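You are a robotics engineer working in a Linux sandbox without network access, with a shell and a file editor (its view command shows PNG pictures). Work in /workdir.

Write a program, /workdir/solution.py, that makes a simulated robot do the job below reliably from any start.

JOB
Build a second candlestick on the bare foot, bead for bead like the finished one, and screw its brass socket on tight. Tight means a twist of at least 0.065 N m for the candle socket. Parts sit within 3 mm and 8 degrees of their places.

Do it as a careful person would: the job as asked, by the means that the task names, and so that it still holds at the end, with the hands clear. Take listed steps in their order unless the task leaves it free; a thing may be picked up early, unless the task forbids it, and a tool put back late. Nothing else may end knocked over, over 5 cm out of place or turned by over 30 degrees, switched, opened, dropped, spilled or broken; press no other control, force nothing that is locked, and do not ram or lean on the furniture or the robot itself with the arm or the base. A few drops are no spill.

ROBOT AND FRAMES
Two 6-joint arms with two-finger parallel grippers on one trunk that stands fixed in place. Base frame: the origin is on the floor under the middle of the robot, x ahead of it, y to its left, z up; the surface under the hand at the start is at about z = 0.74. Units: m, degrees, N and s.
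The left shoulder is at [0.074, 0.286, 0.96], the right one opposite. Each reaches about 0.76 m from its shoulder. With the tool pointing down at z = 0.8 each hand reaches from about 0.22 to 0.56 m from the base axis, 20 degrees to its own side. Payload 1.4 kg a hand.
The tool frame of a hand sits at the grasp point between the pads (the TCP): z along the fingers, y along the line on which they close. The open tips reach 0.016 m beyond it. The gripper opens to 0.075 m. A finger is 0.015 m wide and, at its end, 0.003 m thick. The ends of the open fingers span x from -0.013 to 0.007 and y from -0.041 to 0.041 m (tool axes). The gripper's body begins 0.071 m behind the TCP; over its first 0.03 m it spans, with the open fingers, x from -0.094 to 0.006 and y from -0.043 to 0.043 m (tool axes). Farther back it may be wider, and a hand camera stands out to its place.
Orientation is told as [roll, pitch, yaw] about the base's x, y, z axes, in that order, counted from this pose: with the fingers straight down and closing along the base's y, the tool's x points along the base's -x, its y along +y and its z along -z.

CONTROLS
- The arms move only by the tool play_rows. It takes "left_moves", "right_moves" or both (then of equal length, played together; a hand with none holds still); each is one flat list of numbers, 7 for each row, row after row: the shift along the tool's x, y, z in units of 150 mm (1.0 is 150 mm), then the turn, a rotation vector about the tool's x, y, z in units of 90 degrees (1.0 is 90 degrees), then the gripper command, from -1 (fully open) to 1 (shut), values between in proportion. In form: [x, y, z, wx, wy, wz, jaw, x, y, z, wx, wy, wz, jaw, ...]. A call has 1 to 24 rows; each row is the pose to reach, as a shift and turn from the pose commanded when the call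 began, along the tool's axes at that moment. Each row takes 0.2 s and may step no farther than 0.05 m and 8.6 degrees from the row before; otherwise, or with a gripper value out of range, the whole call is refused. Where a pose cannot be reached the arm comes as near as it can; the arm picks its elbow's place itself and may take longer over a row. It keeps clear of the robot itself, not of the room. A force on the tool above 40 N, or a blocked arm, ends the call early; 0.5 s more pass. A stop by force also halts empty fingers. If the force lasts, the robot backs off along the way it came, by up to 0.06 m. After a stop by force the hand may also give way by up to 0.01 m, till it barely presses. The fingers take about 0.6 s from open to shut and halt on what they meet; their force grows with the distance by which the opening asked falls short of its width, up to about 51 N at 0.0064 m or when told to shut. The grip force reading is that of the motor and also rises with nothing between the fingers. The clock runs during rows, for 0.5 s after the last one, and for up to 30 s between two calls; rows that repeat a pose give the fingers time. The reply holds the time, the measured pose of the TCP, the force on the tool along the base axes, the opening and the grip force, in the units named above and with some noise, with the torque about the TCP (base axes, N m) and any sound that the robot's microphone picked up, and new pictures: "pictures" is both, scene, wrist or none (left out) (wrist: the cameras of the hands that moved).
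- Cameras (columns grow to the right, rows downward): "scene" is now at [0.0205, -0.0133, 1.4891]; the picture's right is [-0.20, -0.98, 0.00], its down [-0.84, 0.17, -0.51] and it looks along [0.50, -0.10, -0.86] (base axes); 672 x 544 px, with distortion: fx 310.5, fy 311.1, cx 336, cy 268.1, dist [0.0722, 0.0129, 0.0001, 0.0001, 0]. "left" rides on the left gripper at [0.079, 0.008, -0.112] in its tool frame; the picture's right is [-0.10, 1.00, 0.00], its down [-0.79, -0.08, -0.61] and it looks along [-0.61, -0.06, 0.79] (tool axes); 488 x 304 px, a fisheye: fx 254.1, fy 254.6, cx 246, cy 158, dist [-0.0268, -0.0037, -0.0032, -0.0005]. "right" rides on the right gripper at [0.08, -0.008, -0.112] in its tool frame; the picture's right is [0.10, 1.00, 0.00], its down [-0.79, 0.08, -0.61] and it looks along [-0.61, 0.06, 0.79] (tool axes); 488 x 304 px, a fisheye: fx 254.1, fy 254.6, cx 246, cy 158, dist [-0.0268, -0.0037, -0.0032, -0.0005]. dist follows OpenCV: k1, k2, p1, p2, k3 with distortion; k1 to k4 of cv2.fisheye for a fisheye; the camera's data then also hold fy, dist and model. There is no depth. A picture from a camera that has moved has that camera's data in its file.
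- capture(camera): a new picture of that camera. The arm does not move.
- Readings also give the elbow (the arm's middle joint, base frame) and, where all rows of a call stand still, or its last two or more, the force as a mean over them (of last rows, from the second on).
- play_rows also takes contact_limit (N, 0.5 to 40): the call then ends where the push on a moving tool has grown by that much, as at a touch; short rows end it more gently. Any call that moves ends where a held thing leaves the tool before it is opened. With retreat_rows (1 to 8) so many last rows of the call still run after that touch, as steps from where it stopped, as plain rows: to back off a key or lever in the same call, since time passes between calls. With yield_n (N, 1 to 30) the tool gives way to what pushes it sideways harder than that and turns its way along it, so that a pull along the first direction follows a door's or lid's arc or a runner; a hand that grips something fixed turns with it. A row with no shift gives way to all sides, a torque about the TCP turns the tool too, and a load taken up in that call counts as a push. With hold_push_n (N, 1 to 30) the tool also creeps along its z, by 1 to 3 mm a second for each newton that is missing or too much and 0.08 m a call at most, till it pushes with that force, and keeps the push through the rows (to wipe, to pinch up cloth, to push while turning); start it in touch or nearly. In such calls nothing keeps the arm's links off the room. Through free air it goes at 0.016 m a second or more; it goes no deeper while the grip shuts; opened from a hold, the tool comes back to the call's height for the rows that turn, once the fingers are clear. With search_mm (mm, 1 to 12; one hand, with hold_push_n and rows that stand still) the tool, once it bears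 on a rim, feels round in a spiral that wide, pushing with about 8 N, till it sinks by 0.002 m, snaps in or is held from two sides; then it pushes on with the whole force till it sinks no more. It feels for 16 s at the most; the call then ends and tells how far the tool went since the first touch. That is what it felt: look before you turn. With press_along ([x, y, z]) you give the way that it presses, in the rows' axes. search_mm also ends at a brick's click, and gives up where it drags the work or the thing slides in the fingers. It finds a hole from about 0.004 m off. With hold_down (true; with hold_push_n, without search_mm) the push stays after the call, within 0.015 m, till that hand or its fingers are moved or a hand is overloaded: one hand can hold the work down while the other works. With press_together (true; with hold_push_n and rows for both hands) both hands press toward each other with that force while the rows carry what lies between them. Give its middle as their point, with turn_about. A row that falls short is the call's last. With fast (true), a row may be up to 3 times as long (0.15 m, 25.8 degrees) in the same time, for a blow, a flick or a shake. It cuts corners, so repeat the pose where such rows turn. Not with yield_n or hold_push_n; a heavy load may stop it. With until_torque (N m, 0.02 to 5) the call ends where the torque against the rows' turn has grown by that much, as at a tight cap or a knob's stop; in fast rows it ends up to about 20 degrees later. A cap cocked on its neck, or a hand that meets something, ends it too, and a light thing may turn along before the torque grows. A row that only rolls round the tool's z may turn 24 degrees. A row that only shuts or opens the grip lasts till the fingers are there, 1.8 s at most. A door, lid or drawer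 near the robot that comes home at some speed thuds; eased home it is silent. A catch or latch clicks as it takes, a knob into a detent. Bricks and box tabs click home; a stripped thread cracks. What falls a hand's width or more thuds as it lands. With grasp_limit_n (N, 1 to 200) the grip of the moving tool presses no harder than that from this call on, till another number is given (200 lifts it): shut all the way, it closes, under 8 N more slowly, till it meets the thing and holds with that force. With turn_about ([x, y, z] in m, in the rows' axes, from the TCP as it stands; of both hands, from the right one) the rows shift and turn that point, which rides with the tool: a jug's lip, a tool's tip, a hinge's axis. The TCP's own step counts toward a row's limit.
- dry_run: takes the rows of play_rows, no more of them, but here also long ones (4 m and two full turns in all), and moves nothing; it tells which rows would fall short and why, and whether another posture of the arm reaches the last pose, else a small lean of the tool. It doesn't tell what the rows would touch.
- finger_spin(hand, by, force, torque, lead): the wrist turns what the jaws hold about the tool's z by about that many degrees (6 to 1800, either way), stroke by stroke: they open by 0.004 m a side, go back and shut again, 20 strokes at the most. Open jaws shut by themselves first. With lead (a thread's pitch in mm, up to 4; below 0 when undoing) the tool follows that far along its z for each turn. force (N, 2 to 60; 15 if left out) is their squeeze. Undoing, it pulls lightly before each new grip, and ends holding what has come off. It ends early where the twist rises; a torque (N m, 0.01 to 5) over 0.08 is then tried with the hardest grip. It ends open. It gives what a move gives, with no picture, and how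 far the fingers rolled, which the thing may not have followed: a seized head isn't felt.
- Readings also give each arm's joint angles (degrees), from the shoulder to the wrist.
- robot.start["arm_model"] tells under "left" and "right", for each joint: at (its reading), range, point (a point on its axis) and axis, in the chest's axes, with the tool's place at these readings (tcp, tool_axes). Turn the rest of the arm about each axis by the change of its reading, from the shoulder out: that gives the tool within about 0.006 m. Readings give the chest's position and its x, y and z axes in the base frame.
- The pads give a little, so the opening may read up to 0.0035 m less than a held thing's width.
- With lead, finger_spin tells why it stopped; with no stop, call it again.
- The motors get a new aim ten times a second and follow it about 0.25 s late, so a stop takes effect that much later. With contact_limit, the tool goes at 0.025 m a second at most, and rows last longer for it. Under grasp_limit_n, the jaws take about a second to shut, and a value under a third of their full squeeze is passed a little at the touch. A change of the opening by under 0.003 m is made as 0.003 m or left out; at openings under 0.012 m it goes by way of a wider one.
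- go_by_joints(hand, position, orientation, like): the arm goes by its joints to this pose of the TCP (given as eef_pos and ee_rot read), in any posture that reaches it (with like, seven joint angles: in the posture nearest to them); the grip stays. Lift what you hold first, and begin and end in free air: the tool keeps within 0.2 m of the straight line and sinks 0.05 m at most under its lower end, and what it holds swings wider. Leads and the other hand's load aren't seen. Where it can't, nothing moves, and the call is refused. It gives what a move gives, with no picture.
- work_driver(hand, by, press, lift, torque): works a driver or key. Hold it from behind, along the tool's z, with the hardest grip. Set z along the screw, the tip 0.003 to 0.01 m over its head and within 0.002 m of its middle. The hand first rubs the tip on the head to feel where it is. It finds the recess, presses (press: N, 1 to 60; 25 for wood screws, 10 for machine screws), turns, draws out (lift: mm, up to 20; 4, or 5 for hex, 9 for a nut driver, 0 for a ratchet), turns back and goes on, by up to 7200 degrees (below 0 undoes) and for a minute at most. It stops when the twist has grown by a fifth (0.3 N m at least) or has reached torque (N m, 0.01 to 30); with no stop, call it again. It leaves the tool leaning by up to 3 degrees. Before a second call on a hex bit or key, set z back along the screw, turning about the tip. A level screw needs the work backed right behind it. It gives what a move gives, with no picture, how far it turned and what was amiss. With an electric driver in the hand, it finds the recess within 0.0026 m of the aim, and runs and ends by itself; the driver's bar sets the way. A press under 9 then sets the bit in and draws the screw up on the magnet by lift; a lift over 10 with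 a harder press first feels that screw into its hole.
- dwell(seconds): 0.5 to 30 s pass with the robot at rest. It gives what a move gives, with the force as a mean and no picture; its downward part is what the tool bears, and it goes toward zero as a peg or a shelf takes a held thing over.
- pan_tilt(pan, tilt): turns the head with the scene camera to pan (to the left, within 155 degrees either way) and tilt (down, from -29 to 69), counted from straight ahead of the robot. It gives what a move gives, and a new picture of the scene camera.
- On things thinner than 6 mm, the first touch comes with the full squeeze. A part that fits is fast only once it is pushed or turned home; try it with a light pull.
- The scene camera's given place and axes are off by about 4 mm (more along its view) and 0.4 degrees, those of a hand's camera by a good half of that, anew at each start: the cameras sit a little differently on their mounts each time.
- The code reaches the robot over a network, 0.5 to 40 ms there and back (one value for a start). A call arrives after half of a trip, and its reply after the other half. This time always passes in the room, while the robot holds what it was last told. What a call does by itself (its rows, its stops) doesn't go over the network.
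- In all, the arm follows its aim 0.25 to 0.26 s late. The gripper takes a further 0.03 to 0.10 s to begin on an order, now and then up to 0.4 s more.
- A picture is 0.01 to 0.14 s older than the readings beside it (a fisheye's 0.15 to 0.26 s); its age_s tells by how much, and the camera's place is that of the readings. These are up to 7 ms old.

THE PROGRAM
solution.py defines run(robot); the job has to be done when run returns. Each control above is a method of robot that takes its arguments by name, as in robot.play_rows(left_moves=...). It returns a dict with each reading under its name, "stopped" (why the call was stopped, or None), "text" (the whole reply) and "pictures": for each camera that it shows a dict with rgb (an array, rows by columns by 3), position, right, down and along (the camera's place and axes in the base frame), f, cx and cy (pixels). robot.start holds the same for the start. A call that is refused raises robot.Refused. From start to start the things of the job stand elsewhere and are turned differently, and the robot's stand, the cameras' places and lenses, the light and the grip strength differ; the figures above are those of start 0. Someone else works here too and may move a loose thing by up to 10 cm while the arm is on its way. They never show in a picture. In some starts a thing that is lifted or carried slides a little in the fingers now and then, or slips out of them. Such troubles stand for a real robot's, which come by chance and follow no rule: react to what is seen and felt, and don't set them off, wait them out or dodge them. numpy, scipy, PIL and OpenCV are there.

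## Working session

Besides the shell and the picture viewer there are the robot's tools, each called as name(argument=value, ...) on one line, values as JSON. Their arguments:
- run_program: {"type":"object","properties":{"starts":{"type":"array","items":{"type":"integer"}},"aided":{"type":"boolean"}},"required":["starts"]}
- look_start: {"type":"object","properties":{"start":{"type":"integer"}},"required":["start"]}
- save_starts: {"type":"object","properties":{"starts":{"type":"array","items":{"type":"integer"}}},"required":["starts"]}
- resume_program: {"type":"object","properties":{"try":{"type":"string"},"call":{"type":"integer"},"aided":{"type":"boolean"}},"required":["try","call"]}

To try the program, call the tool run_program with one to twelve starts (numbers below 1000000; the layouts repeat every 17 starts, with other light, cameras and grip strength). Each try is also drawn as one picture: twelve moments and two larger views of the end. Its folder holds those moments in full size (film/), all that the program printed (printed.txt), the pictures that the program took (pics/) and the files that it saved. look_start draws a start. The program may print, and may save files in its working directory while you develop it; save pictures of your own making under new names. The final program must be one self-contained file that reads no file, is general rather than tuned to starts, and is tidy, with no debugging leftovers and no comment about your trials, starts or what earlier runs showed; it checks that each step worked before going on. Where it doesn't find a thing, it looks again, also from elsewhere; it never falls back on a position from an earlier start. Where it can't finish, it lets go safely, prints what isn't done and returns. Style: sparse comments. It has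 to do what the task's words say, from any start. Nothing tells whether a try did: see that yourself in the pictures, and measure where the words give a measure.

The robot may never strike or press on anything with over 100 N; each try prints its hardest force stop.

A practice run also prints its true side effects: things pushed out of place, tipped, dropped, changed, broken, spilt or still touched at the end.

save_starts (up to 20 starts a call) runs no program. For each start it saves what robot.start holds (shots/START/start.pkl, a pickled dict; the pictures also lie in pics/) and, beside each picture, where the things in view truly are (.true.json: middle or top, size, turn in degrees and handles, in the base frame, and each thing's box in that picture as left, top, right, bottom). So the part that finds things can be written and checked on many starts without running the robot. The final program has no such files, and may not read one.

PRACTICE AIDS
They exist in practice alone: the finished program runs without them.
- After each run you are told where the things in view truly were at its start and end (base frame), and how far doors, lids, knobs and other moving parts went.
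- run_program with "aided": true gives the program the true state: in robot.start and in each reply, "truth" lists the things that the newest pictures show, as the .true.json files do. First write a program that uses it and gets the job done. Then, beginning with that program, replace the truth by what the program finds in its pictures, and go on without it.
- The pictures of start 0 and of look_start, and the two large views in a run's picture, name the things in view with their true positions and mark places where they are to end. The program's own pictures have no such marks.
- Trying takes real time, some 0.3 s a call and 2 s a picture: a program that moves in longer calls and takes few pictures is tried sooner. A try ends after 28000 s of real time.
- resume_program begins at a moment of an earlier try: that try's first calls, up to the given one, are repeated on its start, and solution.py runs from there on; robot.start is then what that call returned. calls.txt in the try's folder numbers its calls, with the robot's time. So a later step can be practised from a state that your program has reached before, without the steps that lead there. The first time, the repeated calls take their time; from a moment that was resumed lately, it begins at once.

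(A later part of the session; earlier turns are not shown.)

```bash
cd /workdir && cat src/bench.py src/model.py src/grasp.py src/rec.py
```

```text
BOSS, TIP = -0.062, 0.084


class Bench:
    """What is known to stand and lie on the work top."""

    def __init__(self, view):
        self.things, self.stack = [], []
        self.foot, self.model, self.desk = None, None, Desk(view)
        self.update(view)

    def top(self):
        return BOSS + sum(2 * SHAPES[kind].half for kind in self.stack)

    def threaded(self):
        tops = BOSS + np.cumsum([2 * SHAPES[kind].half for kind in self.stack])
        return [Body(kind, self.foot.at(top - SHAPES[kind].half), self.foot.axis) for kind, top in zip(self.stack, tops)]

    def stands(self):
        return [self.foot, self.model, Body('stack', self.model.p, self.model.axis)] + self.threaded()

    def is_level(self, body):
        """Whether it lies wholly on the board or wholly off it."""
        return abs(self.desk.past_board(body.p)) > body.shape.radius + 0.004

    def update(self, view):
        """Takes in a picture of the scene camera; what has stayed in place keeps its known pose."""
        places = stands(view, self.desk)
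        if len(places) < 2:
            raise Trouble('the two feet are not both in sight')
        known = [self.model, self.foot]
        if self.foot:
            places = min(places, places[::-1], key=lambda ps: sum(norm(p - body.p) for p, body in zip(ps, known)))
        self.model, self.foot = (body if body and norm((body.at(-0.079) - p)[:2]) < 0.009 else Body('foot', p + 0.077 * UP)
                                 for body, p in zip(known, places))
        behind = paint(view, self.stands(), 0.012) | ~view.free
        old, self.things = self.things, []
        for kind, p, _, _ in loose_things(view, self.stands(), 0.004, self.desk):
            same = [body for body in old if body.kind == kind and norm((body.p - p)[:2]) < body.shape.radius * 0.9]
            self.things.append(same[0] if same else Body(kind, p))
            old = [body for body in old if body not in same]
        for body in old:
            column, row = np.clip(view.project(body.p).astype(int), 0, np.array(behind.shape[::-1]) - 1)
            self.things += [body] if behind[row, column] else []

    def add_from(self, view):
        """Takes in things that only a hand's camera shows."""
        for kind, p, _, whole in loose_things(view, self.stands() + self.things, 0.012, self.desk):
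            self.things += [Body(kind, p)] if whole and norm(p - view.p) < 0.4 else []

    def posts(self, low, tall, skip=()):
        """Cylinders round the things, with a margin for the low ones and one for the tall ones."""
        posts = [(*body.p[:2], body.p[2] + body.shape.below(-body.axis),
                  body.shape.radius if body.examined and body.tilt() < 5 else body.shape.size, low)
                 for body in self.things if body not in skip]
        for stand in (self.foot, self.model):
            if stand in skip:
                continue
            slope = norm(stand.axis[:2]) if stand.examined else 0.2 * (not self.is_level(stand))
            posts += [(*stand.at(h)[:2], stand.at(h)[2] + r * slope, r, low) for r, h in ((0.048, -0.078), (0.03, -0.071))]
            if stand is self.model:
                parts = [(0.113, 0.021)]
            else:
                parts = [(self.top(), 0.021 if 'socket' in self.stack else 0.017)] + [(h, 0.003) for h in (-0.04, 0.0, 0.04, TIP)]
            posts += [(*stand.at(h)[:2], stand.at(h)[2], r + slope * (0.04 if stand.examined else h + TIP), tall) for h, r in parts]
        return posts

    def others(self, body):
        return [other for other in self.things + self.stands() if norm(other.p - body.p) > 1e-6]

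    def rest(self, body, views, others):
        """Refines a pose by what the body lies on."""
        for level in (TABLE, BOARD):
            if abs(body.lowest() - level) < 0.0045:
                if body.tilt() < (3 if body.kind == 'foot' else 8) and self.is_level(body):
                    body.axis, body.sway = UP.copy(), 0.001
                fit(body, views, (2.5, 1.5), [(UP, level + body.shape.below(body.axis), 0.00015)], others)
        body.examined = True
        return body

    def free_room(self, spots, skip):
        """How far each spot is from the nearest thing; tall things count as wider."""
        return np.min([norm(spots[:, :2] - [x, y]) - size - 0.05 * (top > BOARD + 0.1) for x, y, top, size, _ in self.posts(0, 0, skip)], 0)

    def free_spots(self, radius, clear, skip):
        """Level places on the work top where a thing of that radius keeps clear of all else."""
        grid = np.stack(np.meshgrid(np.arange(0.2, 0.56, 0.01), np.arange(-0.46, 0.47, 0.01)), -1).reshape(-1, 2)
        past = self.desk.past_board(grid)
        free = (np.abs(past) > radius + 0.012) & (past < 0.17) & (depth_inside(self.desk.top, grid) > radius + 0.01)
        free &= (grid[:, 0] > 0.19 + radius) & (self.free_room(grid, skip) > radius + clear)
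        return np.column_stack([grid, self.desk.level(grid)])[free]

    def over_ground(self, points, leaning=None):
        """Height over the table and the board, which lies wholly behind the lower face of a disc that leans on it."""
        z = points[..., 2]
        gap = np.minimum(z - TABLE, np.hypot(np.maximum(self.desk.past_board(points) - 0.003, 0), np.maximum(z - BOARD, 0)))
        if leaning:
            axis = leaning.axis * np.sign(leaning.axis[2])
            gap = np.maximum(gap, np.minimum(z - leaning.lowest(), (points - leaning.p) @ axis + leaning.shape.half))
        return gap


def find_stand(rough, views, desk, others, bare):
    """The pose of a foot in close views; near the board's edge it may lean on it."""
    base = rough.at(-0.079)
    past, trials = desk.past_board(base), []
    outward = unit([desk.past_board(base + step) - past for step in np.eye(3) * 0.001])
    for tilt in (0, 0.19) if bare and abs(past) < 0.06 else (0,):
        axis = unit(UP + tilt * outward)
        trial = Body('foot', base + 0.079 * axis, axis, 0.006, 0.1 if bare else 0.02)
        screens = others if bare else others + [Body('stack', trial.p)]
        trials.append(fit(trial, views, (10, 6, 4, 2.5, 1.5), others=screens))
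    return max(trials, key=lambda trial: trial.score)


def colours_along(stand, views):
    """For each colour, its share of the left, middle and right of a stand's front, millimetre by millimetre from the boss up."""
    heights = BOSS + 0.001 * (np.arange(190) + 0.5)
    hits, seen = dict.fromkeys(COLOURS, 0), 1e-6
    for view in views:
        front = unit(across(view.p - stand.p, stand.axis))
        spots = 0.011 * front + np.outer([-0.005, 0, 0.005], np.cross(front, stand.axis))
        pixels = view.project(stand.at(heights[:, None])[:, None] + spots)
        columns, rows = np.moveaxis(np.clip(pixels.round().astype(int), 0, np.array(view.rgb.shape[1::-1]) - 1), -1, 0)
        _, sat, value = np.moveaxis(cv2.cvtColor(view.light, cv2.COLOR_RGB2HSV), -1, 0)
        masks = dict(colour_masks(view), white=(sat < 0.25) & (value > 0.22), black=(sat < 0.45) & (value < 0.2))
        free = view.free[rows, columns]
        seen = seen + free
        for name in COLOURS:
            hits[name] = hits[name] + (masks[name][rows, columns] & free)
    return {name: hit / seen for name, hit in hits.items()}


def beads_shown(stand, views, kinds):
    """How well each of these beads shows in its place on a stand."""
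    shares = colours_along(stand, views)
    tops = np.cumsum([round(2000 * SHAPES[kind].half) for kind in kinds])
    return [shares[SHAPES[kind].colour][bottom:top].mean(0).min() for kind, bottom, top in zip(kinds, [0, *tops], tops)]


def read_beads(stand, views):
    """The beads on a finished candlestick from the foot up, and how well the least clear of them shows."""
    share = {name: shares.mean(1) for name, shares in colours_along(stand, views).items()}
    best = {0: (0.0, [], 1.0)}
    for top in range(145):
        if top in best:
            total, kinds, least = best[top]
            for kind in BEADS:
                shape = SHAPES[kind]
                length = round(2000 * shape.half)
                run = share[shape.colour][top:top + length]
                longer = (total + run.sum() - 0.3 * length, kinds + [kind], min(least, run.mean()))
                best[top + length] = max(longer, best.get(top + length, longer))
    ends = [(total + share['brass'][top:top + 30].sum() - 0.5 * share['brass'][top + 44:].sum(), kinds, least)
            for top, (total, kinds, least) in best.items() if 128 <= top <= 143]
    return max(ends)[1:]


HOVER = 0.045


def grip_width(kind):
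    return {'foot': 0.005, 'socket': 0.028}.get(kind, 2 * SHAPES[kind].radius)


def held_at(kind, lean):
    """Where a body is to lie in the tool's axes, as deep between the pads as its underside allows."""
    height, floor = {'foot': (0.03, 0.03), 'socket': (0.008, 0.012)}.get(kind, (0.0, SHAPES[kind].half - 0.002))
    sin, cos = math.sin(math.radians(lean)), math.cos(math.radians(lean))
    axis = np.array([-sin, 0, -cos])
    depth = np.clip((floor - 0.005 * abs(sin)) / max(cos, 0.1), 0.0025 if abs(lean) < 45 else 0.0045,
                    {'foot': 0.014, 'socket': 0.011}.get(kind, 0.0085))
    return Body(kind, np.array([0.003 - 0.3 * depth, 0, FINGER_END - depth]) - height * axis, axis)


def lean_of(held):
    return math.degrees(math.atan2(-held.axis[0], -held.axis[2]))


class Grip:
    """A way to take a body. The fingers close square to its axis, unless the grip is askew."""

    def __init__(self, arm, body, R, lean, askew):
        self.arm, self.R, self.lean, self.askew = arm, R, lean, askew
        self.held = held_at(body.kind, lean)
        if askew:
            self.held.axis = R.T @ body.axis * -np.sign(R[:, 2] @ body.axis)
        self.width = 2 * body.shape.below(np.roll(self.held.axis, 1)) if askew else grip_width(body.kind)

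    def pose(self, body, back=0.0):
        axis = self.R @ self.held.axis
        R = self.R if self.askew else turn_between(axis, body.axis * np.sign(body.axis @ axis)) @ self.R
        return body.p - R @ self.held.p - back * R[:, 2], R


def clearances(arm, bench, q, gap, skip, leaning=None):
    """The least room between the hand and the things, and between the hand and the ground."""
    centres, radii = arm_balls(arm.kin, np.array(q), gap)
    radii = radii + 0.003 * (radii > 0.0115)
    things = Obstacles(bench.posts(0.0, 0.004, skip), None, lambda points: np.ones(points.shape[:-1]))
    return things.room(centres, radii).min(), (bench.over_ground(centres, leaning) - radii).min()


def find_grips(arm, bench, body, leans, askew=False):
    """All ways in which the arm can take the body, each with a cost for how awkward it is."""
    grips = []
    leaning = body if body.kind in ('spacer', 'white') and 5 < body.tilt() < 65 else None
    upper = body.axis * (1 if body.kind == 'socket' else np.sign(body.axis[2] + 1e-9))
    axes = [UP] if askew else [upper, -upper] if body.kind in BEADS and body.tilt() > 30 else [upper]
    for axis, lean, yaw in itertools.product(axes, leans, arm.kin.bearing(body.p) + np.arange(0, 360, 10)):
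        R = turn_between(UP + [1e-9, 0, 0], axis) @ tool_axes(yaw, lean)
        slant = angle(R[:, 2], -UP)
        if slant > 60 or askew and 0.65 < abs(R[:, 1] @ body.axis) < 0.97:
            continue
        grip = Grip(arm, body, R, lean, askew)
        q, margins = zip(*(arm.kin.solve(*grip.pose(body, back)) for back in (0, 0.02, HOVER)))
        if min(margins) < 2:
            continue
        strain = slant / 60 + max(0, 8 - min(margins)) / 6 + abs(q[0][5]) / 200 + abs(q[0][4] - 90) / 60
        options = []
        for spare, price in ((0.014, 0), (0.008, 1)):
            gap = grip.width + spare + 0.016 * (body.kind == 'foot')
            room, floor = clearances(arm, bench, q, gap, [body], leaning)
            if room > 0.001 and floor > -0.0005:
                options.append((strain + price + max(0, 0.01 - room) / 0.003 + max(0, 0.001 - floor) / 0.001, gap))
        if options:
            grip.cost, grip.gap = min(options)
            grips.append(grip)
    return grips


def over_rod(foot, held, R, height):
    """The tool's pose, turned about as R, with the held part in line with the rod and its underside that high over the tip."""
    R = turn_between(R @ held.axis, foot.axis) @ R
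    return foot.at(TIP + height) - R @ held.at(-held.shape.half), R


def rod_depth(bench, held):
    """How far down the rod the hand can bring a part, before its seat or before the rod meets the gripper's body."""
    room = (held.at(-held.shape.half)[2] + 0.06) / max(-held.axis[2], 0.1)
    return min(TIP - bench.top() - 0.002, room, 0.1)


def rod_approach(arm, bench, held):
    """The cost and the tool's axes of the easiest way to bring the held part down the rod; None if there is none."""
    ways = []
    for yaw in range(-90, 91, 15):
        R = tool_axes(arm.kin.bearing(bench.foot.p) + yaw, lean_of(held))
        q, margins = zip(*(arm.kin.solve(*over_rod(bench.foot, held, R, height)) for height in (0.03, 0, -rod_depth(bench, held))))
        if min(margins) > 2.5:
            room = min(clearances(arm, bench, q, grip_width(held.kind) + 0.012, [bench.foot]))
            if room > 0.008:
                ways.append((max(0, 8 - min(margins)) / 4 + abs(yaw) / 120 + abs(q[1][4] - 90) / 30 + max(0, 0.02 - room) / 0.01, R))
    return min(ways, key=lambda way: way[0], default=None)


def resting_cost(body):
    """How far from a sure stand a body is if it is let go in this attitude; lying down is second best."""
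    tilt = body.tilt()
    if tilt < body.shape.topple - 8:
        return tilt / 15
    return 5 + (90 - tilt) / 30 if body.kind in BEADS else 5 + tilt / 30


def set_down_pose(arm, bench, held, spots, skip):
    """The cheapest way to set the held body on one of the spots (x, y, z, cost), as (cost, position, axes)."""
    lean = float(np.clip(lean_of(held), -30, 45))
    slants = [(resting_cost(held.moved(0, tool_axes(0, slant))), slant) for slant in (lean, 45, 38, 30, 15, 0, -15, -23, -30)]
    choices = sorted((spot[3] + cost, k, slant) for k, spot in enumerate(spots) for cost, slant in slants)
    for cost, k, slant in choices[:1500]:
        spot = spots[k, :3]
        for yaw in (0, 25, -25, 50, -50, 80, -80):
            R = tool_axes(arm.kin.bearing(spot) + yaw, slant)
            R = turn_between(R @ held.axis, UP) @ R if angle(R @ held.axis, UP) < 7 else R
            p = spot + held.shape.below(R @ held.axis) * UP - R @ held.p
            if arm.kin.solve(p, R)[1] < 4:
                continue
            q, margins = zip(*(arm.kin.solve(at, R) for at in (p, p + 0.07 * UP, p - HOVER * R[:, 2])))
            room, floor = clearances(arm, bench, q, grip_width(held.kind) + 0.02, skip)
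            if min(margins) > 3 and room > 0.008 and floor > -0.0015:
                return cost, p, R
    return None


def stroke_range(arm, p):
    """The widest range of yaws through which the arm can turn its upright hand about the place p."""
    yaws = arm.kin.bearing(p) + np.arange(-130, 131, 5)
    free = [min(arm.kin.solve(p + h * UP, tool_axes(yaw))[1] for h in (0.0, 0.025)) > 4 for yaw in yaws]
    runs = [[yaw for yaw, _ in run] for ok, run in itertools.groupby(zip(yaws, free), lambda pair: pair[1]) if ok]
    return max(((run[0], run[-1]) for run in runs), key=np.ptp, default=(0, 0))


import pickle, time, traceback
NOTES = []
def note(*a):
    r = note.robot
    t = next((x[2]['time'] for x in r.log[::-1] if 'time' in x[2]), 0)
    print('[%d %.0fs]' % (len(r.log), t), *[round(float(x), 4) if isinstance(x, float) else x.round(1 if np.abs(x).max() > 1 else 3) if isinstance(x, np.ndarray) and x.size else x for x in a], file=note.out, flush=True)
def tag(name, **data):
    note.robot.log[-1] = note.robot.log[-1][:3] + (name,)
    note.robot.log.append(('data', data, {}, name))
KIND={'blue r':'blue','brass ':'spacer','red bi':'red','white ':'white','green ':'green','orange':'orange','candle ':'socket','purple':'purple','black ':'black','candles':'foot'}
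def truth_near(kind, p):
    for x in note.robot.log[::-1][:3]:
        T = [t for t in x[2].get('truth') or [] if KIND.get(t['name'][:7], KIND.get(t['name'][:6])) == kind and norm(p - t['centre']) < .06]
        if T: return min(T, key=lambda t: norm(p - t['centre']))
def versus(body):
    t = truth_near(body.kind, body.p)
    return 'vs %s t%d' % (((body.p - t['centre']) * 1000).round(1), t['tilt']) if t else ''
def truly(arm):
    b = arm.carried(); t, f = truth_near(b.kind, b.p), truth_near('foot', note.job.bench.foot.p)
    return 'true %s t%d/%d' % ((np.array(f['centre']) + [0, 0, TIP + b.shape.half] - t['centre']) * 1000, t['tilt'], f['tilt']) if t and f else ''
class Rec:
    def __init__(self, robot):
        self._r, self.start, self.Refused, self.log = robot, robot.start, robot.Refused, [('start', {}, robot.start, '')]
        self.tag = ''
    def __getattr__(self, name):
        f = getattr(self._r, name)
        def call(**kw):
            r = f(**kw)
            self.log.append((name, dict(kw), r, self.tag))
            return r
        return call
    def save(self):
        pickle.dump(self.log, open('log.pkl', 'wb'))

def run(robot):
    np.set_printoptions(precision=4, suppress=True, linewidth=170)
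    r = note.robot = Rec(robot); note.out = open('notes.txt', 'w')
    try:
        experiment(r)
    except Exception:
        note(traceback.format_exc()); print(traceback.format_exc()[-300:])
    finally:
        r.save()
```

```bash
cd /workdir && cat src/fit.py src/spot.py src/pose.py src/space.py
```

```text
EDGE_BIAS = 0.45


def find_edges(view, pixels, normals, mix, reach):
    """How far out along each normal the colour mix falls off most steeply, and how steeply."""
    steps = np.arange(-reach - 2.5, reach + 2.6, 0.5)
    grid = pixels[:, None] + steps[:, None] * normals[:, None]
    colours = 0
    for side in (-0.8, 0.0, 0.8):
        at = (grid + side * normals[:, None, ::-1] * [1, -1]).astype(np.float32)
        colours = colours + cv2.remap(view.light, at[..., 0], at[..., 1], cv2.INTER_CUBIC, borderMode=cv2.BORDER_REPLICATE) / 3
    level = (colours * mix[:, None]).sum(-1)
    taps = np.arange(-2, 2.1, 0.5)
    fall = np.lib.stride_tricks.sliding_window_view(level, 9, 1) @ (-taps * np.exp(-taps ** 2 / 1.1) / 3.3)
    steps, rows = steps[4:-4], np.arange(len(pixels))
    peak = 1 + np.argmax((fall * np.exp(-0.5 * (steps / (1.2 * reach)) ** 2))[:, 1:-1], 1)
    a, b, c = (fall[rows, peak + k] for k in (-1, 0, 1))
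    shift = np.clip(0.25 * (c - a) / np.maximum(2 * b - a - c, 1e-9), -0.5, 0.5)
    return steps[peak] + shift, np.maximum(b, 0) * (b > 0.97 * np.maximum(a, c))


def sightings(body, view, reach, others=()):
    """Outline points of a body with their picture normals, the misses to the edges found, and their strengths."""
    points, normals, rims = body.outline(view)
    pixels = view.project(points)
    keep = view.shows(pixels, 3)
    for hull in view.covered:
        keep &= depth_inside(hull, pixels) < -1.5
    for other in others:
        sight = other.p - view.p
        if sight @ view.R[:, 2] > 0.04:
            behind = norm(points - view.p) > norm(sight) - other.shape.half * abs(unit(sight) @ other.axis)
            keep &= ~behind | (depth_inside(hull_of(view.project(np.vstack(other.pieces()))), pixels) < -1.5)
    points, normals, rims, pixels = points[keep], normals[keep], rims[keep], pixels[keep]
    if not len(points):
        return points, normals, np.zeros(0), np.zeros(0), rims
    mix = np.array(COLOURS[body.shape.colour][3])
    misses, strengths = find_edges(view, pixels, normals, np.where(rims[:, None], -0.5 * mix - 0.15, mix), reach)
    return points, normals, misses + np.where(rims, 0, EDGE_BIAS), strengths, rims


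def fit(body, views, reaches=(5, 3, 2, 1.5), ties=(), others=()):
    """Moves a body till its outline lies on the edges in the views.

    Each tie (direction, value, give) says how far along that direction its middle is known to lie.
    """
    start, upright = body.p.copy(), body.axis.copy()
    for reach in reaches:
        tilts, rows, wanted, trust = np.array(frame_of(body.axis)), [], [], []
        for view in views:
            points, normals, misses, strengths, rims = sightings(body, view, reach, others)
            if len(points) < 5:
                continue
            moves = [np.broadcast_to(e, points.shape) for e in np.eye(3)] + [np.cross(t, points - body.p) for t in tilts]
            pixels = view.project(points)
            slopes = [((view.project(points + 1e-5 * m) - pixels) * normals).sum(1) / 1e-5 for m in moves]
            rows.append(np.stack(slopes + [~rims, rims], 1))
            wanted.append(misses)
            trust.append(np.minimum(strengths / (0.5 * np.percentile(strengths, 70) + 0.004), 1) ** 2)
        if not rows:
            body.score = 0.0
            return body
        rows, wanted, trust = np.vstack(rows), np.concatenate(wanted), np.concatenate(trust)
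        stiff = 1 / np.array([body.give] * 3 + [body.sway] * 2 + [0.25 if body.shape.colour == 'brass' else 0.15, 0.4])
        prior = np.vstack([np.diag(stiff)] + [np.append(way, np.zeros(4)) / give for way, _, give in ties])
        pull = np.concatenate([stiff * np.concatenate([start - body.p, tilts @ np.cross(body.axis, upright), [0, 0]]),
                               [(value - way @ body.p) / give for way, value, give in ties]])
        step = np.zeros(7)
        for scale in np.array([1.0, 0.6, 0.4, 0.3]) * reach:
            weight = trust / (1 + ((wanted - rows @ step) / scale) ** 2) ** 2 / 0.8 ** 2
            step = np.linalg.solve(rows.T * weight @ rows + prior.T @ prior, rows.T @ (weight * wanted) + prior.T @ pull)
        body.p, body.axis = body.p + step[:3], rot(step[3:5] @ tilts) @ body.axis
        body.score = float(np.mean(trust * np.exp(-0.5 * ((wanted - rows @ step) / 0.6) ** 2)))
    return body


def white_balance(views):
    """Gains that make the work top a neutral grey."""
    grid = np.stack(np.meshgrid(np.arange(0.25, 0.8, 0.01), np.arange(-0.35, 0.4, 0.01), [TABLE]), -1).reshape(-1, 3)
    colours = []
    for view in views:
        pixels = view.project(grid)
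        seen = view.shows(pixels, 30)
        for hull in view.covered:
            seen &= depth_inside(hull, pixels) < -10
        colours.append(view.rgb[pixels[seen, 1].astype(int), pixels[seen, 0].astype(int)] / 255 + 1e-3)
    colours = np.vstack(colours)
    blueness = np.log(colours[:, 2] / colours[:, 0])
    return 0.4 / np.median(colours[blueness < np.percentile(blueness, 20) + 0.1], 0)


def colour_masks(view):
    if not hasattr(view, 'masks'):
        light = cv2.GaussianBlur(view.light, (0, 0), 0.6)
        hue, sat, value = np.moveaxis(cv2.cvtColor(light, cv2.COLOR_RGB2HSV), -1, 0)
        free = np.ones(hue.shape, np.uint8)
        for hull in view.covered:
            cv2.fillConvexPoly(free, np.round(hull).astype(np.int32), 0)
        view.free = (cv2.erode(free, np.ones((5, 5))) > 0) & view.shows(np.indices(hue.shape[::-1]).T, 1)
        red = np.where(view.free, light[..., 0], np.median(light[view.free, 0]))
        ground = cv2.medianBlur(np.uint8(np.clip(red * 200, 1, 255)), 121 if view.fisheye else 41) / 200
        view.masks = {name: (np.abs((hue - centre + 180) % 360 - 180) < spread) & (sat > least) & (value > 0.07)
                      for name, (centre, spread, least, _) in COLOURS.items() if centre is not None}
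        view.masks['white'] = (light[..., 0] > 1.27 * ground) & (sat < 0.22)
        view.masks['black'] = (value < 0.56 * ground) & (sat < 0.45) & view.free
        view.masks['board'] = (np.abs(hue - 215) < 16) & (sat > 0.15) & (sat < 0.42) & (value > 0.25)
        view.masks['table'] = (sat < 0.2) & (value > 0.26)
    return view.masks


class Patch:
    """A solid patch of colour: the rays to its hull, the ray to its middle and its radius as an angle."""

    def __init__(self, view, hull, whole):
        self.view, self.rays, self.whole = view, view.rays(hull), whole
        sight = unit(self.rays.mean(0))
        flat = np.array(frame_of(sight))
        outline = np.float32(1000 * self.rays @ flat.T / (self.rays @ sight)[:, None])
        moments, (_, sides, _) = cv2.moments(outline), cv2.minAreaRect(outline)
        self.sight = unit(sight + np.array([moments['m10'], moments['m01']]) / moments['m00'] / 1000 @ flat)
        self.spread = math.sqrt(moments['m00'] / math.pi) / 1000 + 0.5 / view.focal[0]
        self.squat = min(sides) > 0.3 * max(sides)

    def at(self, level):
        """Its place and radius if it lies at that height."""
        far = (level - self.view.p[2]) / min(self.sight[2], -0.01)
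        return self.view.p + far * self.sight, self.spread * far


def patches(view, mask):
    size = 5 if view.fisheye else 3
    kernel = cv2.getStructuringElement(cv2.MORPH_ELLIPSE, (size, size))
    filled = np.zeros(mask.shape, np.uint8)
    closed = cv2.morphologyEx(mask.astype(np.uint8), cv2.MORPH_CLOSE, kernel)
    cv2.drawContours(filled, cv2.findContours(closed, cv2.RETR_EXTERNAL, cv2.CHAIN_APPROX_SIMPLE)[0], -1, 1, -1)
    inner = cv2.erode(view.free.astype(np.uint8), np.ones((5, 5)))
    found = []
    for contour in cv2.findContours(cv2.morphologyEx(filled, cv2.MORPH_OPEN, kernel), cv2.RETR_EXTERNAL, cv2.CHAIN_APPROX_NONE)[0]:
        hull = cv2.convexHull(contour)
        if len(hull) >= 4 and cv2.contourArea(hull) >= 6:
            solid = cv2.contourArea(contour) / cv2.contourArea(hull)
            whole = inner[contour[:, 0, 1], contour[:, 0, 0]].all() and solid > 0.88
            found += [Patch(view, hull[:, 0], whole)] if solid > 0.6 else []
    return [patch for patch in found if patch.squat and patch.sight[2] < -0.1]


def paint(view, bodies, grow):
    """The pixels that the bodies cover, grown by so many metres."""
    mask = np.zeros(view.rgb.shape[:2], np.uint8)
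    for body in bodies:
        far = max((body.p - view.p) @ view.R[:, 2], 0)
        for piece in body.pieces() if far > 0.02 else []:
            hull = np.round(hull_of(view.project(piece))).astype(np.int32)
            cv2.fillConvexPoly(mask, hull, 1)
            cv2.polylines(mask, [hull], True, 1, 1 + int(2 * grow * view.focal[0] / norm(body.p - view.p)))
    return mask > 0


def loose_things(view, known, grow, desk):
    """Beads and sockets that show outside the known bodies, as (kind, place, direction, whether all in view)."""
    masks, taken, found = colour_masks(view), paint(view, known, grow), []
    for colour in COLOURS:
        for patch in patches(view, masks[colour] & ~taken):
            kind = colour if colour != 'brass' else 'socket' if patch.at(BOARD)[1] > 0.0157 else 'spacer'
            shape = SHAPES[kind]
            p, radius = patch.at(desk.level(patch.at(BOARD + shape.half)[0]) + shape.half)
            if 0.55 < radius / shape.radius < 1.4 and desk.holds(p):
                found.append((kind, p, patch.sight @ view.R, patch.whole and radius > 0.75 * shape.radius))
                taken |= paint(view, [Body(kind, p)], 0.002)
    return found


class Desk:
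    """The board and the work top round it, from a picture of the scene camera."""

    def __init__(self, view):
        masks, kernel = colour_masks(view), np.ones((3, 3))

        def patch(mask, level, within):
            count, labels = cv2.connectedComponents(cv2.morphologyEx(mask.astype(np.uint8), cv2.MORPH_OPEN, kernel), connectivity=4)
            pixels = np.argwhere(labels > 0)[:, ::-1]
            points = view.on_level(pixels, level)[:, :2]
            near = within(points)
            if near.sum() < 500:
                raise Trouble('the board is not in sight')
            names = labels[pixels[near, 1], pixels[near, 0]]
            return np.float32(points[near][names == np.bincount(names).argmax()])

        board = patch(masks['board'], BOARD, lambda p: (np.abs(p - [0.48, 0]) < [0.33, 0.55]).all(1))
        centre, sides, turn = cv2.minAreaRect(board)
        self.centre, self.halves = np.array(centre), np.array(sides) / 2 + 0.005
        self.axes = turns(2, math.radians(turn))[:2, :2]
        self.top = hull_of(patch(masks['table'], TABLE, lambda p: (np.abs(self.past_board(p) - 0.15) < 0.145) & (p[:, 0] > 0.18)))

    def past_board(self, p):
        """How far outside the board's edge a place is; negative on the board."""
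        out = np.abs((np.asarray(p)[..., :2] - self.centre) @ self.axes) - self.halves
        return np.where((out > 0).all(-1), norm(out), out.max(-1))

    def level(self, p):
        return np.where(self.past_board(p) < 0, BOARD, TABLE)

    def holds(self, p):
        return self.past_board(p) < 0.2 and depth_inside(self.top, p[None, :2])[0] > -0.005


def stands(view, desk):
    """Places of the round brass feet, the one with the most colours above it first."""
    masks = colour_masks(view)
    rows, columns = np.indices(view.free.shape)
    brass, found = masks['brass'].astype(np.float32), []
    grid = np.stack(np.meshgrid(np.arange(0.16, 0.8, 0.003), np.arange(-0.55, 0.55, 0.003), [TABLE + 0.012], indexing='ij'), -1)[:, :, 0]
    at = np.float32(view.project(grid))
    ring = np.hypot(*(np.indices((41, 41)) - 20)) * 0.003
    inner, outer = (ring < 0.045) & (ring > 0.02), (ring > 0.051) & (ring < 0.06)
    score = cv2.filter2D(cv2.remap(brass, at[..., 0], at[..., 1], cv2.INTER_LINEAR), -1, inner / inner.sum() - outer / outer.sum())
    score[desk.past_board(grid) > 0.2] = 0
    while len(found) < 2 and score.max() > 0.4:
        p = grid[np.unravel_index(score.argmax(), score.shape)]
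        score[norm(grid - p) < 0.085] = 0
        found.append(p)
    gay = np.any([masks[name] for name in ('red', 'green', 'blue', 'white', 'purple')], 0).astype(np.float32)

    def colours(p):
        at = np.float32(view.project(p + np.outer(np.linspace(0.02, 0.14, 30), UP)))
        return -cv2.remap(gay, at[:, 0], at[:, 1], cv2.INTER_LINEAR).mean()

    return sorted(found, key=colours)


def spread_axes(count):
    z = 1 - 2 * (np.arange(count) + 0.5) / count
    turn = np.arange(count) * math.pi * (3 - math.sqrt(5))
    return np.column_stack([np.sqrt(1 - z * z) * np.cos(turn), np.sqrt(1 - z * z) * np.sin(turn), z])


def opening_marks(body, view, axes):
    """For each of the axes, how well the openings that it would show are borne out by dark spots."""
    level = cv2.GaussianBlur(view.light @ np.float32(np.array(COLOURS[body.shape.colour][3]) + 0.3), (0, 0), 1.0)
    side = unit(np.cross(axes, [0.6, 0.8, 0.01]))
    ring = CIRCLE[::9] @ np.stack([side, np.cross(axes, side)], 1)
    marks = 0
    for radius, height in body.shape.openings:
        centres = body.p + height * axes
        at = np.float32(view.project(np.concatenate([centres[:, None], centres[:, None] + (radius + 0.003) * ring], 1)))
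        shades = cv2.remap(level, at[..., 0], at[..., 1], cv2.INTER_LINEAR)
        round_it = np.sort(shades[:, 1:], 1)[:, 1]
        facing = (unit(view.p - centres) * axes).sum(1) * np.sign(height)
        dark = np.clip((round_it - shades[:, 0]) / np.maximum(np.median(shades[:, 1:], 1), 0.02), -0.2, 0.7)
        marks = marks + np.clip((facing - 0.25) / 0.25, 0, 1) * (dark - 0.2)
    return marks


def likely_axes(body, found):
    """Axes of the body that suit the outlines of its patches and their dark spots, the best first."""
    axes = spread_axes(1600)[:1600 if body.kind == 'socket' else 800]
    shifts = np.column_stack([CIRCLE[::2], np.ones(len(CIRCLE[::2]))])
    costs = 0
    for patch in found:
        ways = CIRCLE[::2] @ np.array(frame_of(patch.sight))
        seen = (patch.rays @ ways.T / (patch.rays @ patch.sight)[:, None]).max(0) * norm(body.p - patch.view.p)
        along, profile = axes @ ways.T, body.shape.profile[:, :, None, None]
        misses = seen - (profile[:, 0] * np.sqrt(1 - along ** 2) + profile[:, 1] * along).max(0)
        misses -= misses @ shifts @ np.linalg.pinv(shifts)
        costs = costs + np.log(1 + (misses ** 2).mean(1) / 0.0004 ** 2) - 2.5 * opening_marks(body, patch.view, axes)
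    chosen = []
    for _ in range(3):
        chosen.append(axes[costs.argmin()])
        costs[(axes @ chosen[-1] if body.kind == 'socket' else np.abs(axes @ chosen[-1])) > 0.92] = np.inf
    return chosen


def patch_of(body, view, others):
    """The patch of the body's colour that lies nearest to where it should show."""
    alike = [other for other in others if other.shape.colour == body.shape.colour or other.kind == 'stack']
    found = [(patch, *patch.at(body.p[2])) for patch in patches(view, colour_masks(view)[body.shape.colour] & ~paint(view, alike, 0.002))]
    found = [(norm(p - body.p), patch) for patch, p, radius in found if 0.55 < radius / body.shape.radius < 1.45]
    miss, patch = min(found, key=lambda pair: pair[0], default=(1, None))
    return patch if miss < 0.025 else None


def find_pose(body, views, others):
    """The place and axis of a loose part in close views, as a new body; None if it is not there any more."""
    found = [patch_of(body, view, others) for view in views]
    if found[-1] is None:
        return None
    found = [patch for patch in found if patch]
    rows = [np.eye(3) - np.outer(patch.sight, patch.sight) for patch in found]
    wanted = [row @ patch.view.p for row, patch in zip(rows, found)]
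    p = np.linalg.lstsq(np.vstack(rows + [0.1 * UP]), np.concatenate(wanted + [[0.1 * body.p[2]]]), rcond=None)[0]
    views, trials = [patch.view for patch in found], []
    for axis in [UP] + likely_axes(Body(body.kind, p), found):
        trial = fit(Body(body.kind, p, axis, 0.004, 0.25), views, (6, 4, 2.5, 1.5) if body.kind == 'socket' else (4, 2.5, 1.5), others=others)
        trial.merit = trial.score + 0.2 * np.mean([opening_marks(trial, view, trial.axis[None]) for view in views])
        trials.append(trial)
    return max(trials, key=lambda trial: trial.merit)


# a finger's sections from its end to its root: z, x of its back, thickness; its front lies at x = 0.007
FINGER = np.array([(0.016, -0.002, 0.003), (0.006, -0.009, 0.006), (-0.004, -0.016, 0.010),
                   (-0.017, -0.030, 0.016), (-0.034, -0.048, 0.025), (-0.056, -0.088, 0.035)])


def hand_blocks(gap):
    """Corners of convex blocks, in tool axes, that hide things from the hand's camera."""
    blocks = [[(x, y, z) for x in (-0.1, 0.008) for y in (-0.06, 0.06) for z in (-0.066, -0.1)]]
    for side in (-1, 1):
        sections = [[(x, side * (gap / 2 + y), z) for x in (0.007, back) for y in (0, thick)] for z, back, thick in FINGER]
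        blocks += [sum(sections[:3], []), sum(sections[2:], [])]
    return [np.array(block) for block in blocks]


def hand_balls(gap):
    """Balls (x, y, z, radius) in tool axes that cover the fingers, the gripper's body and its camera."""
    balls = []
    for z, back, thick in FINGER:
        front, z = 0.007 - thick / 2, min(z, FINGER_END - thick / 2)
        for x in np.linspace(back, front, 2 + int((front - back) / thick / 1.2)):
            balls += [(x, side * (gap + thick) / 2, z, thick / 2) for side in (-1, 1)]
    balls += [(x, y, -0.088, 0.019) for x in (-0.078, -0.044, -0.011) for y in (-0.045, -0.015, 0.015, 0.045)]
    balls += [(-0.044, 0, z, 0.036) for z in (-0.115, -0.145, -0.175)] + [(-0.082, 0, -0.11, 0.02)]
    balls += [(x, 0, -0.127, 0.012) for x in (0.0, 0.02, 0.04, 0.06)] + [(0.084, 0, -0.118, 0.022)]
    return np.array(balls)


def load_balls(body):
    if body.kind != 'foot':
        return np.append(body.p, body.shape.size)[None]
    return np.array([[*p, 0.011] for p in body.ring(0.039, -0.077)[::4]] + [[*body.at(h), 0.018] for h in (-0.066, -0.04, -0.01)])


def arm_balls(kin, q, gap, load=None):
    """Centres (poses, balls, 3) and radii of balls that cover an arm from the elbow on."""
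    p, R, (elbow, upper, lower, forward) = kin.chain(np.atleast_2d(q))
    hand = hand_balls(gap) if load is None else np.vstack([hand_balls(gap), load])
    links = [elbow + (upper - elbow) * t for t in np.linspace(0, 1, 7)]
    links += [lower + 0.07 * forward, (upper + lower) / 2 + 0.045 * forward]
    centres = np.concatenate([np.stack(links, 1), p[:, None] + hand[:, :3] @ R.transpose(0, 2, 1)], 1)
    return centres, np.concatenate([np.full(len(links), 0.042), hand[:, 3]])


class Obstacles:
    """Upright cylinders (x, y, top, radius, margin), the other arm's balls, the ground and the robot's own trunk."""

    def __init__(self, posts, balls, over_ground):
        self.posts, self.balls, self.over_ground = np.array(posts, float).reshape(-1, 5), balls, over_ground

    def room(self, centres, radii):
        """Clearance beyond the margins, for each pose."""
        x, y, z = np.moveaxis(centres, -1, 0)
        gaps = np.minimum(self.over_ground(centres), np.maximum(x - 0.155, z - 0.905))
        gaps = np.minimum(gaps, np.hypot(x + 0.03, y) - 0.09)
        for side in (-0.3, 0.3):
            gaps = np.minimum(gaps, np.maximum(np.hypot(x - 0.06, y - side) - 0.07, z - 1.03))
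        for px, py, top, radius, margin in self.posts:
            out, over = np.hypot(x - px, y - py) - radius, z - top
            gaps = np.minimum(gaps, np.where((out > 0) & (over > 0), np.hypot(out, over), np.maximum(out, over)) - margin)
        room = (gaps - radii).min(-1)
        if self.balls is not None:
            others, sizes = self.balls
            big, large = radii > 0.004, sizes > 0.004
            a, b = centres[:, big], others[large]
            apart = np.sqrt(np.maximum((a ** 2).sum(-1)[..., None] + (b ** 2).sum(-1) - 2 * a @ b.T, 0))
            room = np.minimum(room, (apart - radii[big, None] - sizes[large]).min((1, 2)) - 0.015)
        return room


JOINT_LEVER = np.array([0.40, 0.35, 0.33, 0.24, 0.17, 0.10]) * math.pi / 180


def between(a, b, step):
    count = 1 + int(norm((b - a) * JOINT_LEVER) / step)
    return a + (b - a) * np.linspace(0, 1, count + 1)[:, None]


def find_way(kin, a, b, room):
    """Joint waypoints from a to b that keep room(q) positive, by a lazily checked road map."""
    ends = np.minimum(room(np.array([a, b])), 0) - 0.0005

    def free(nodes, i, j):
        steps = between(nodes[i], nodes[j], 0.012)
        near = np.stack([norm((steps - end) * JOINT_LEVER) for end in (a, b)], 1)
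        return bool((room(steps) >= (ends * np.clip(1.5 - near / 0.04, 0, 1)).min(1)).all())

    if free([a, b], 0, 1):
        return [a, b]
    rng = np.random.default_rng(len(room(a[None])))
    nodes = [a, b]
    for q in (a, b):
        p, R = kin.pose(q)
        for shift in [UP * h for h in (0.04, 0.1, 0.2)] + [-R[:, 2] * d for d in (0.05, 0.12)]:
            via, margin = kin.solve(p + shift, R)
            nodes += [via] if margin > 2 else []
    for spread in (0.06, 0.12, 0.2):
        t = rng.uniform(-0.1, 1.1, (300, 1))
        more = a + (b - a) * t + rng.normal(size=(300, 6)) * spread / JOINT_LEVER * [0.6, 0.6, 0.6, 0.5, 0.2, 0.4]
        more = more[((more > kin.limits[:, 0] + 4) & (more < kin.limits[:, 1] - 4)).all(1) & (more[:, 2] > 30)]
        nodes = np.vstack([nodes, more[room(more) > 0.004][:70]])
        cost = norm((nodes[:, None] - nodes) * JOINT_LEVER) + 0.03
        cost[0, 1] = cost[1, 0] = np.inf
        checked = set()
        for _ in range(500):
            length, before = dijkstra(cost, indices=0, return_predecessors=True)
            if not np.isfinite(length[1]):
                break
            way = [1]
            while way[-1] != 0:
                way.append(before[way[-1]])
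            for i, j in zip(way, way[1:]):
                if (i, j) not in checked and not free(nodes, i, j):
                    cost[i, j] = cost[j, i] = np.inf
                    break
                checked.add((i, j))
            else:
                return [nodes[i] for i in way[::-1]]
    return None
```

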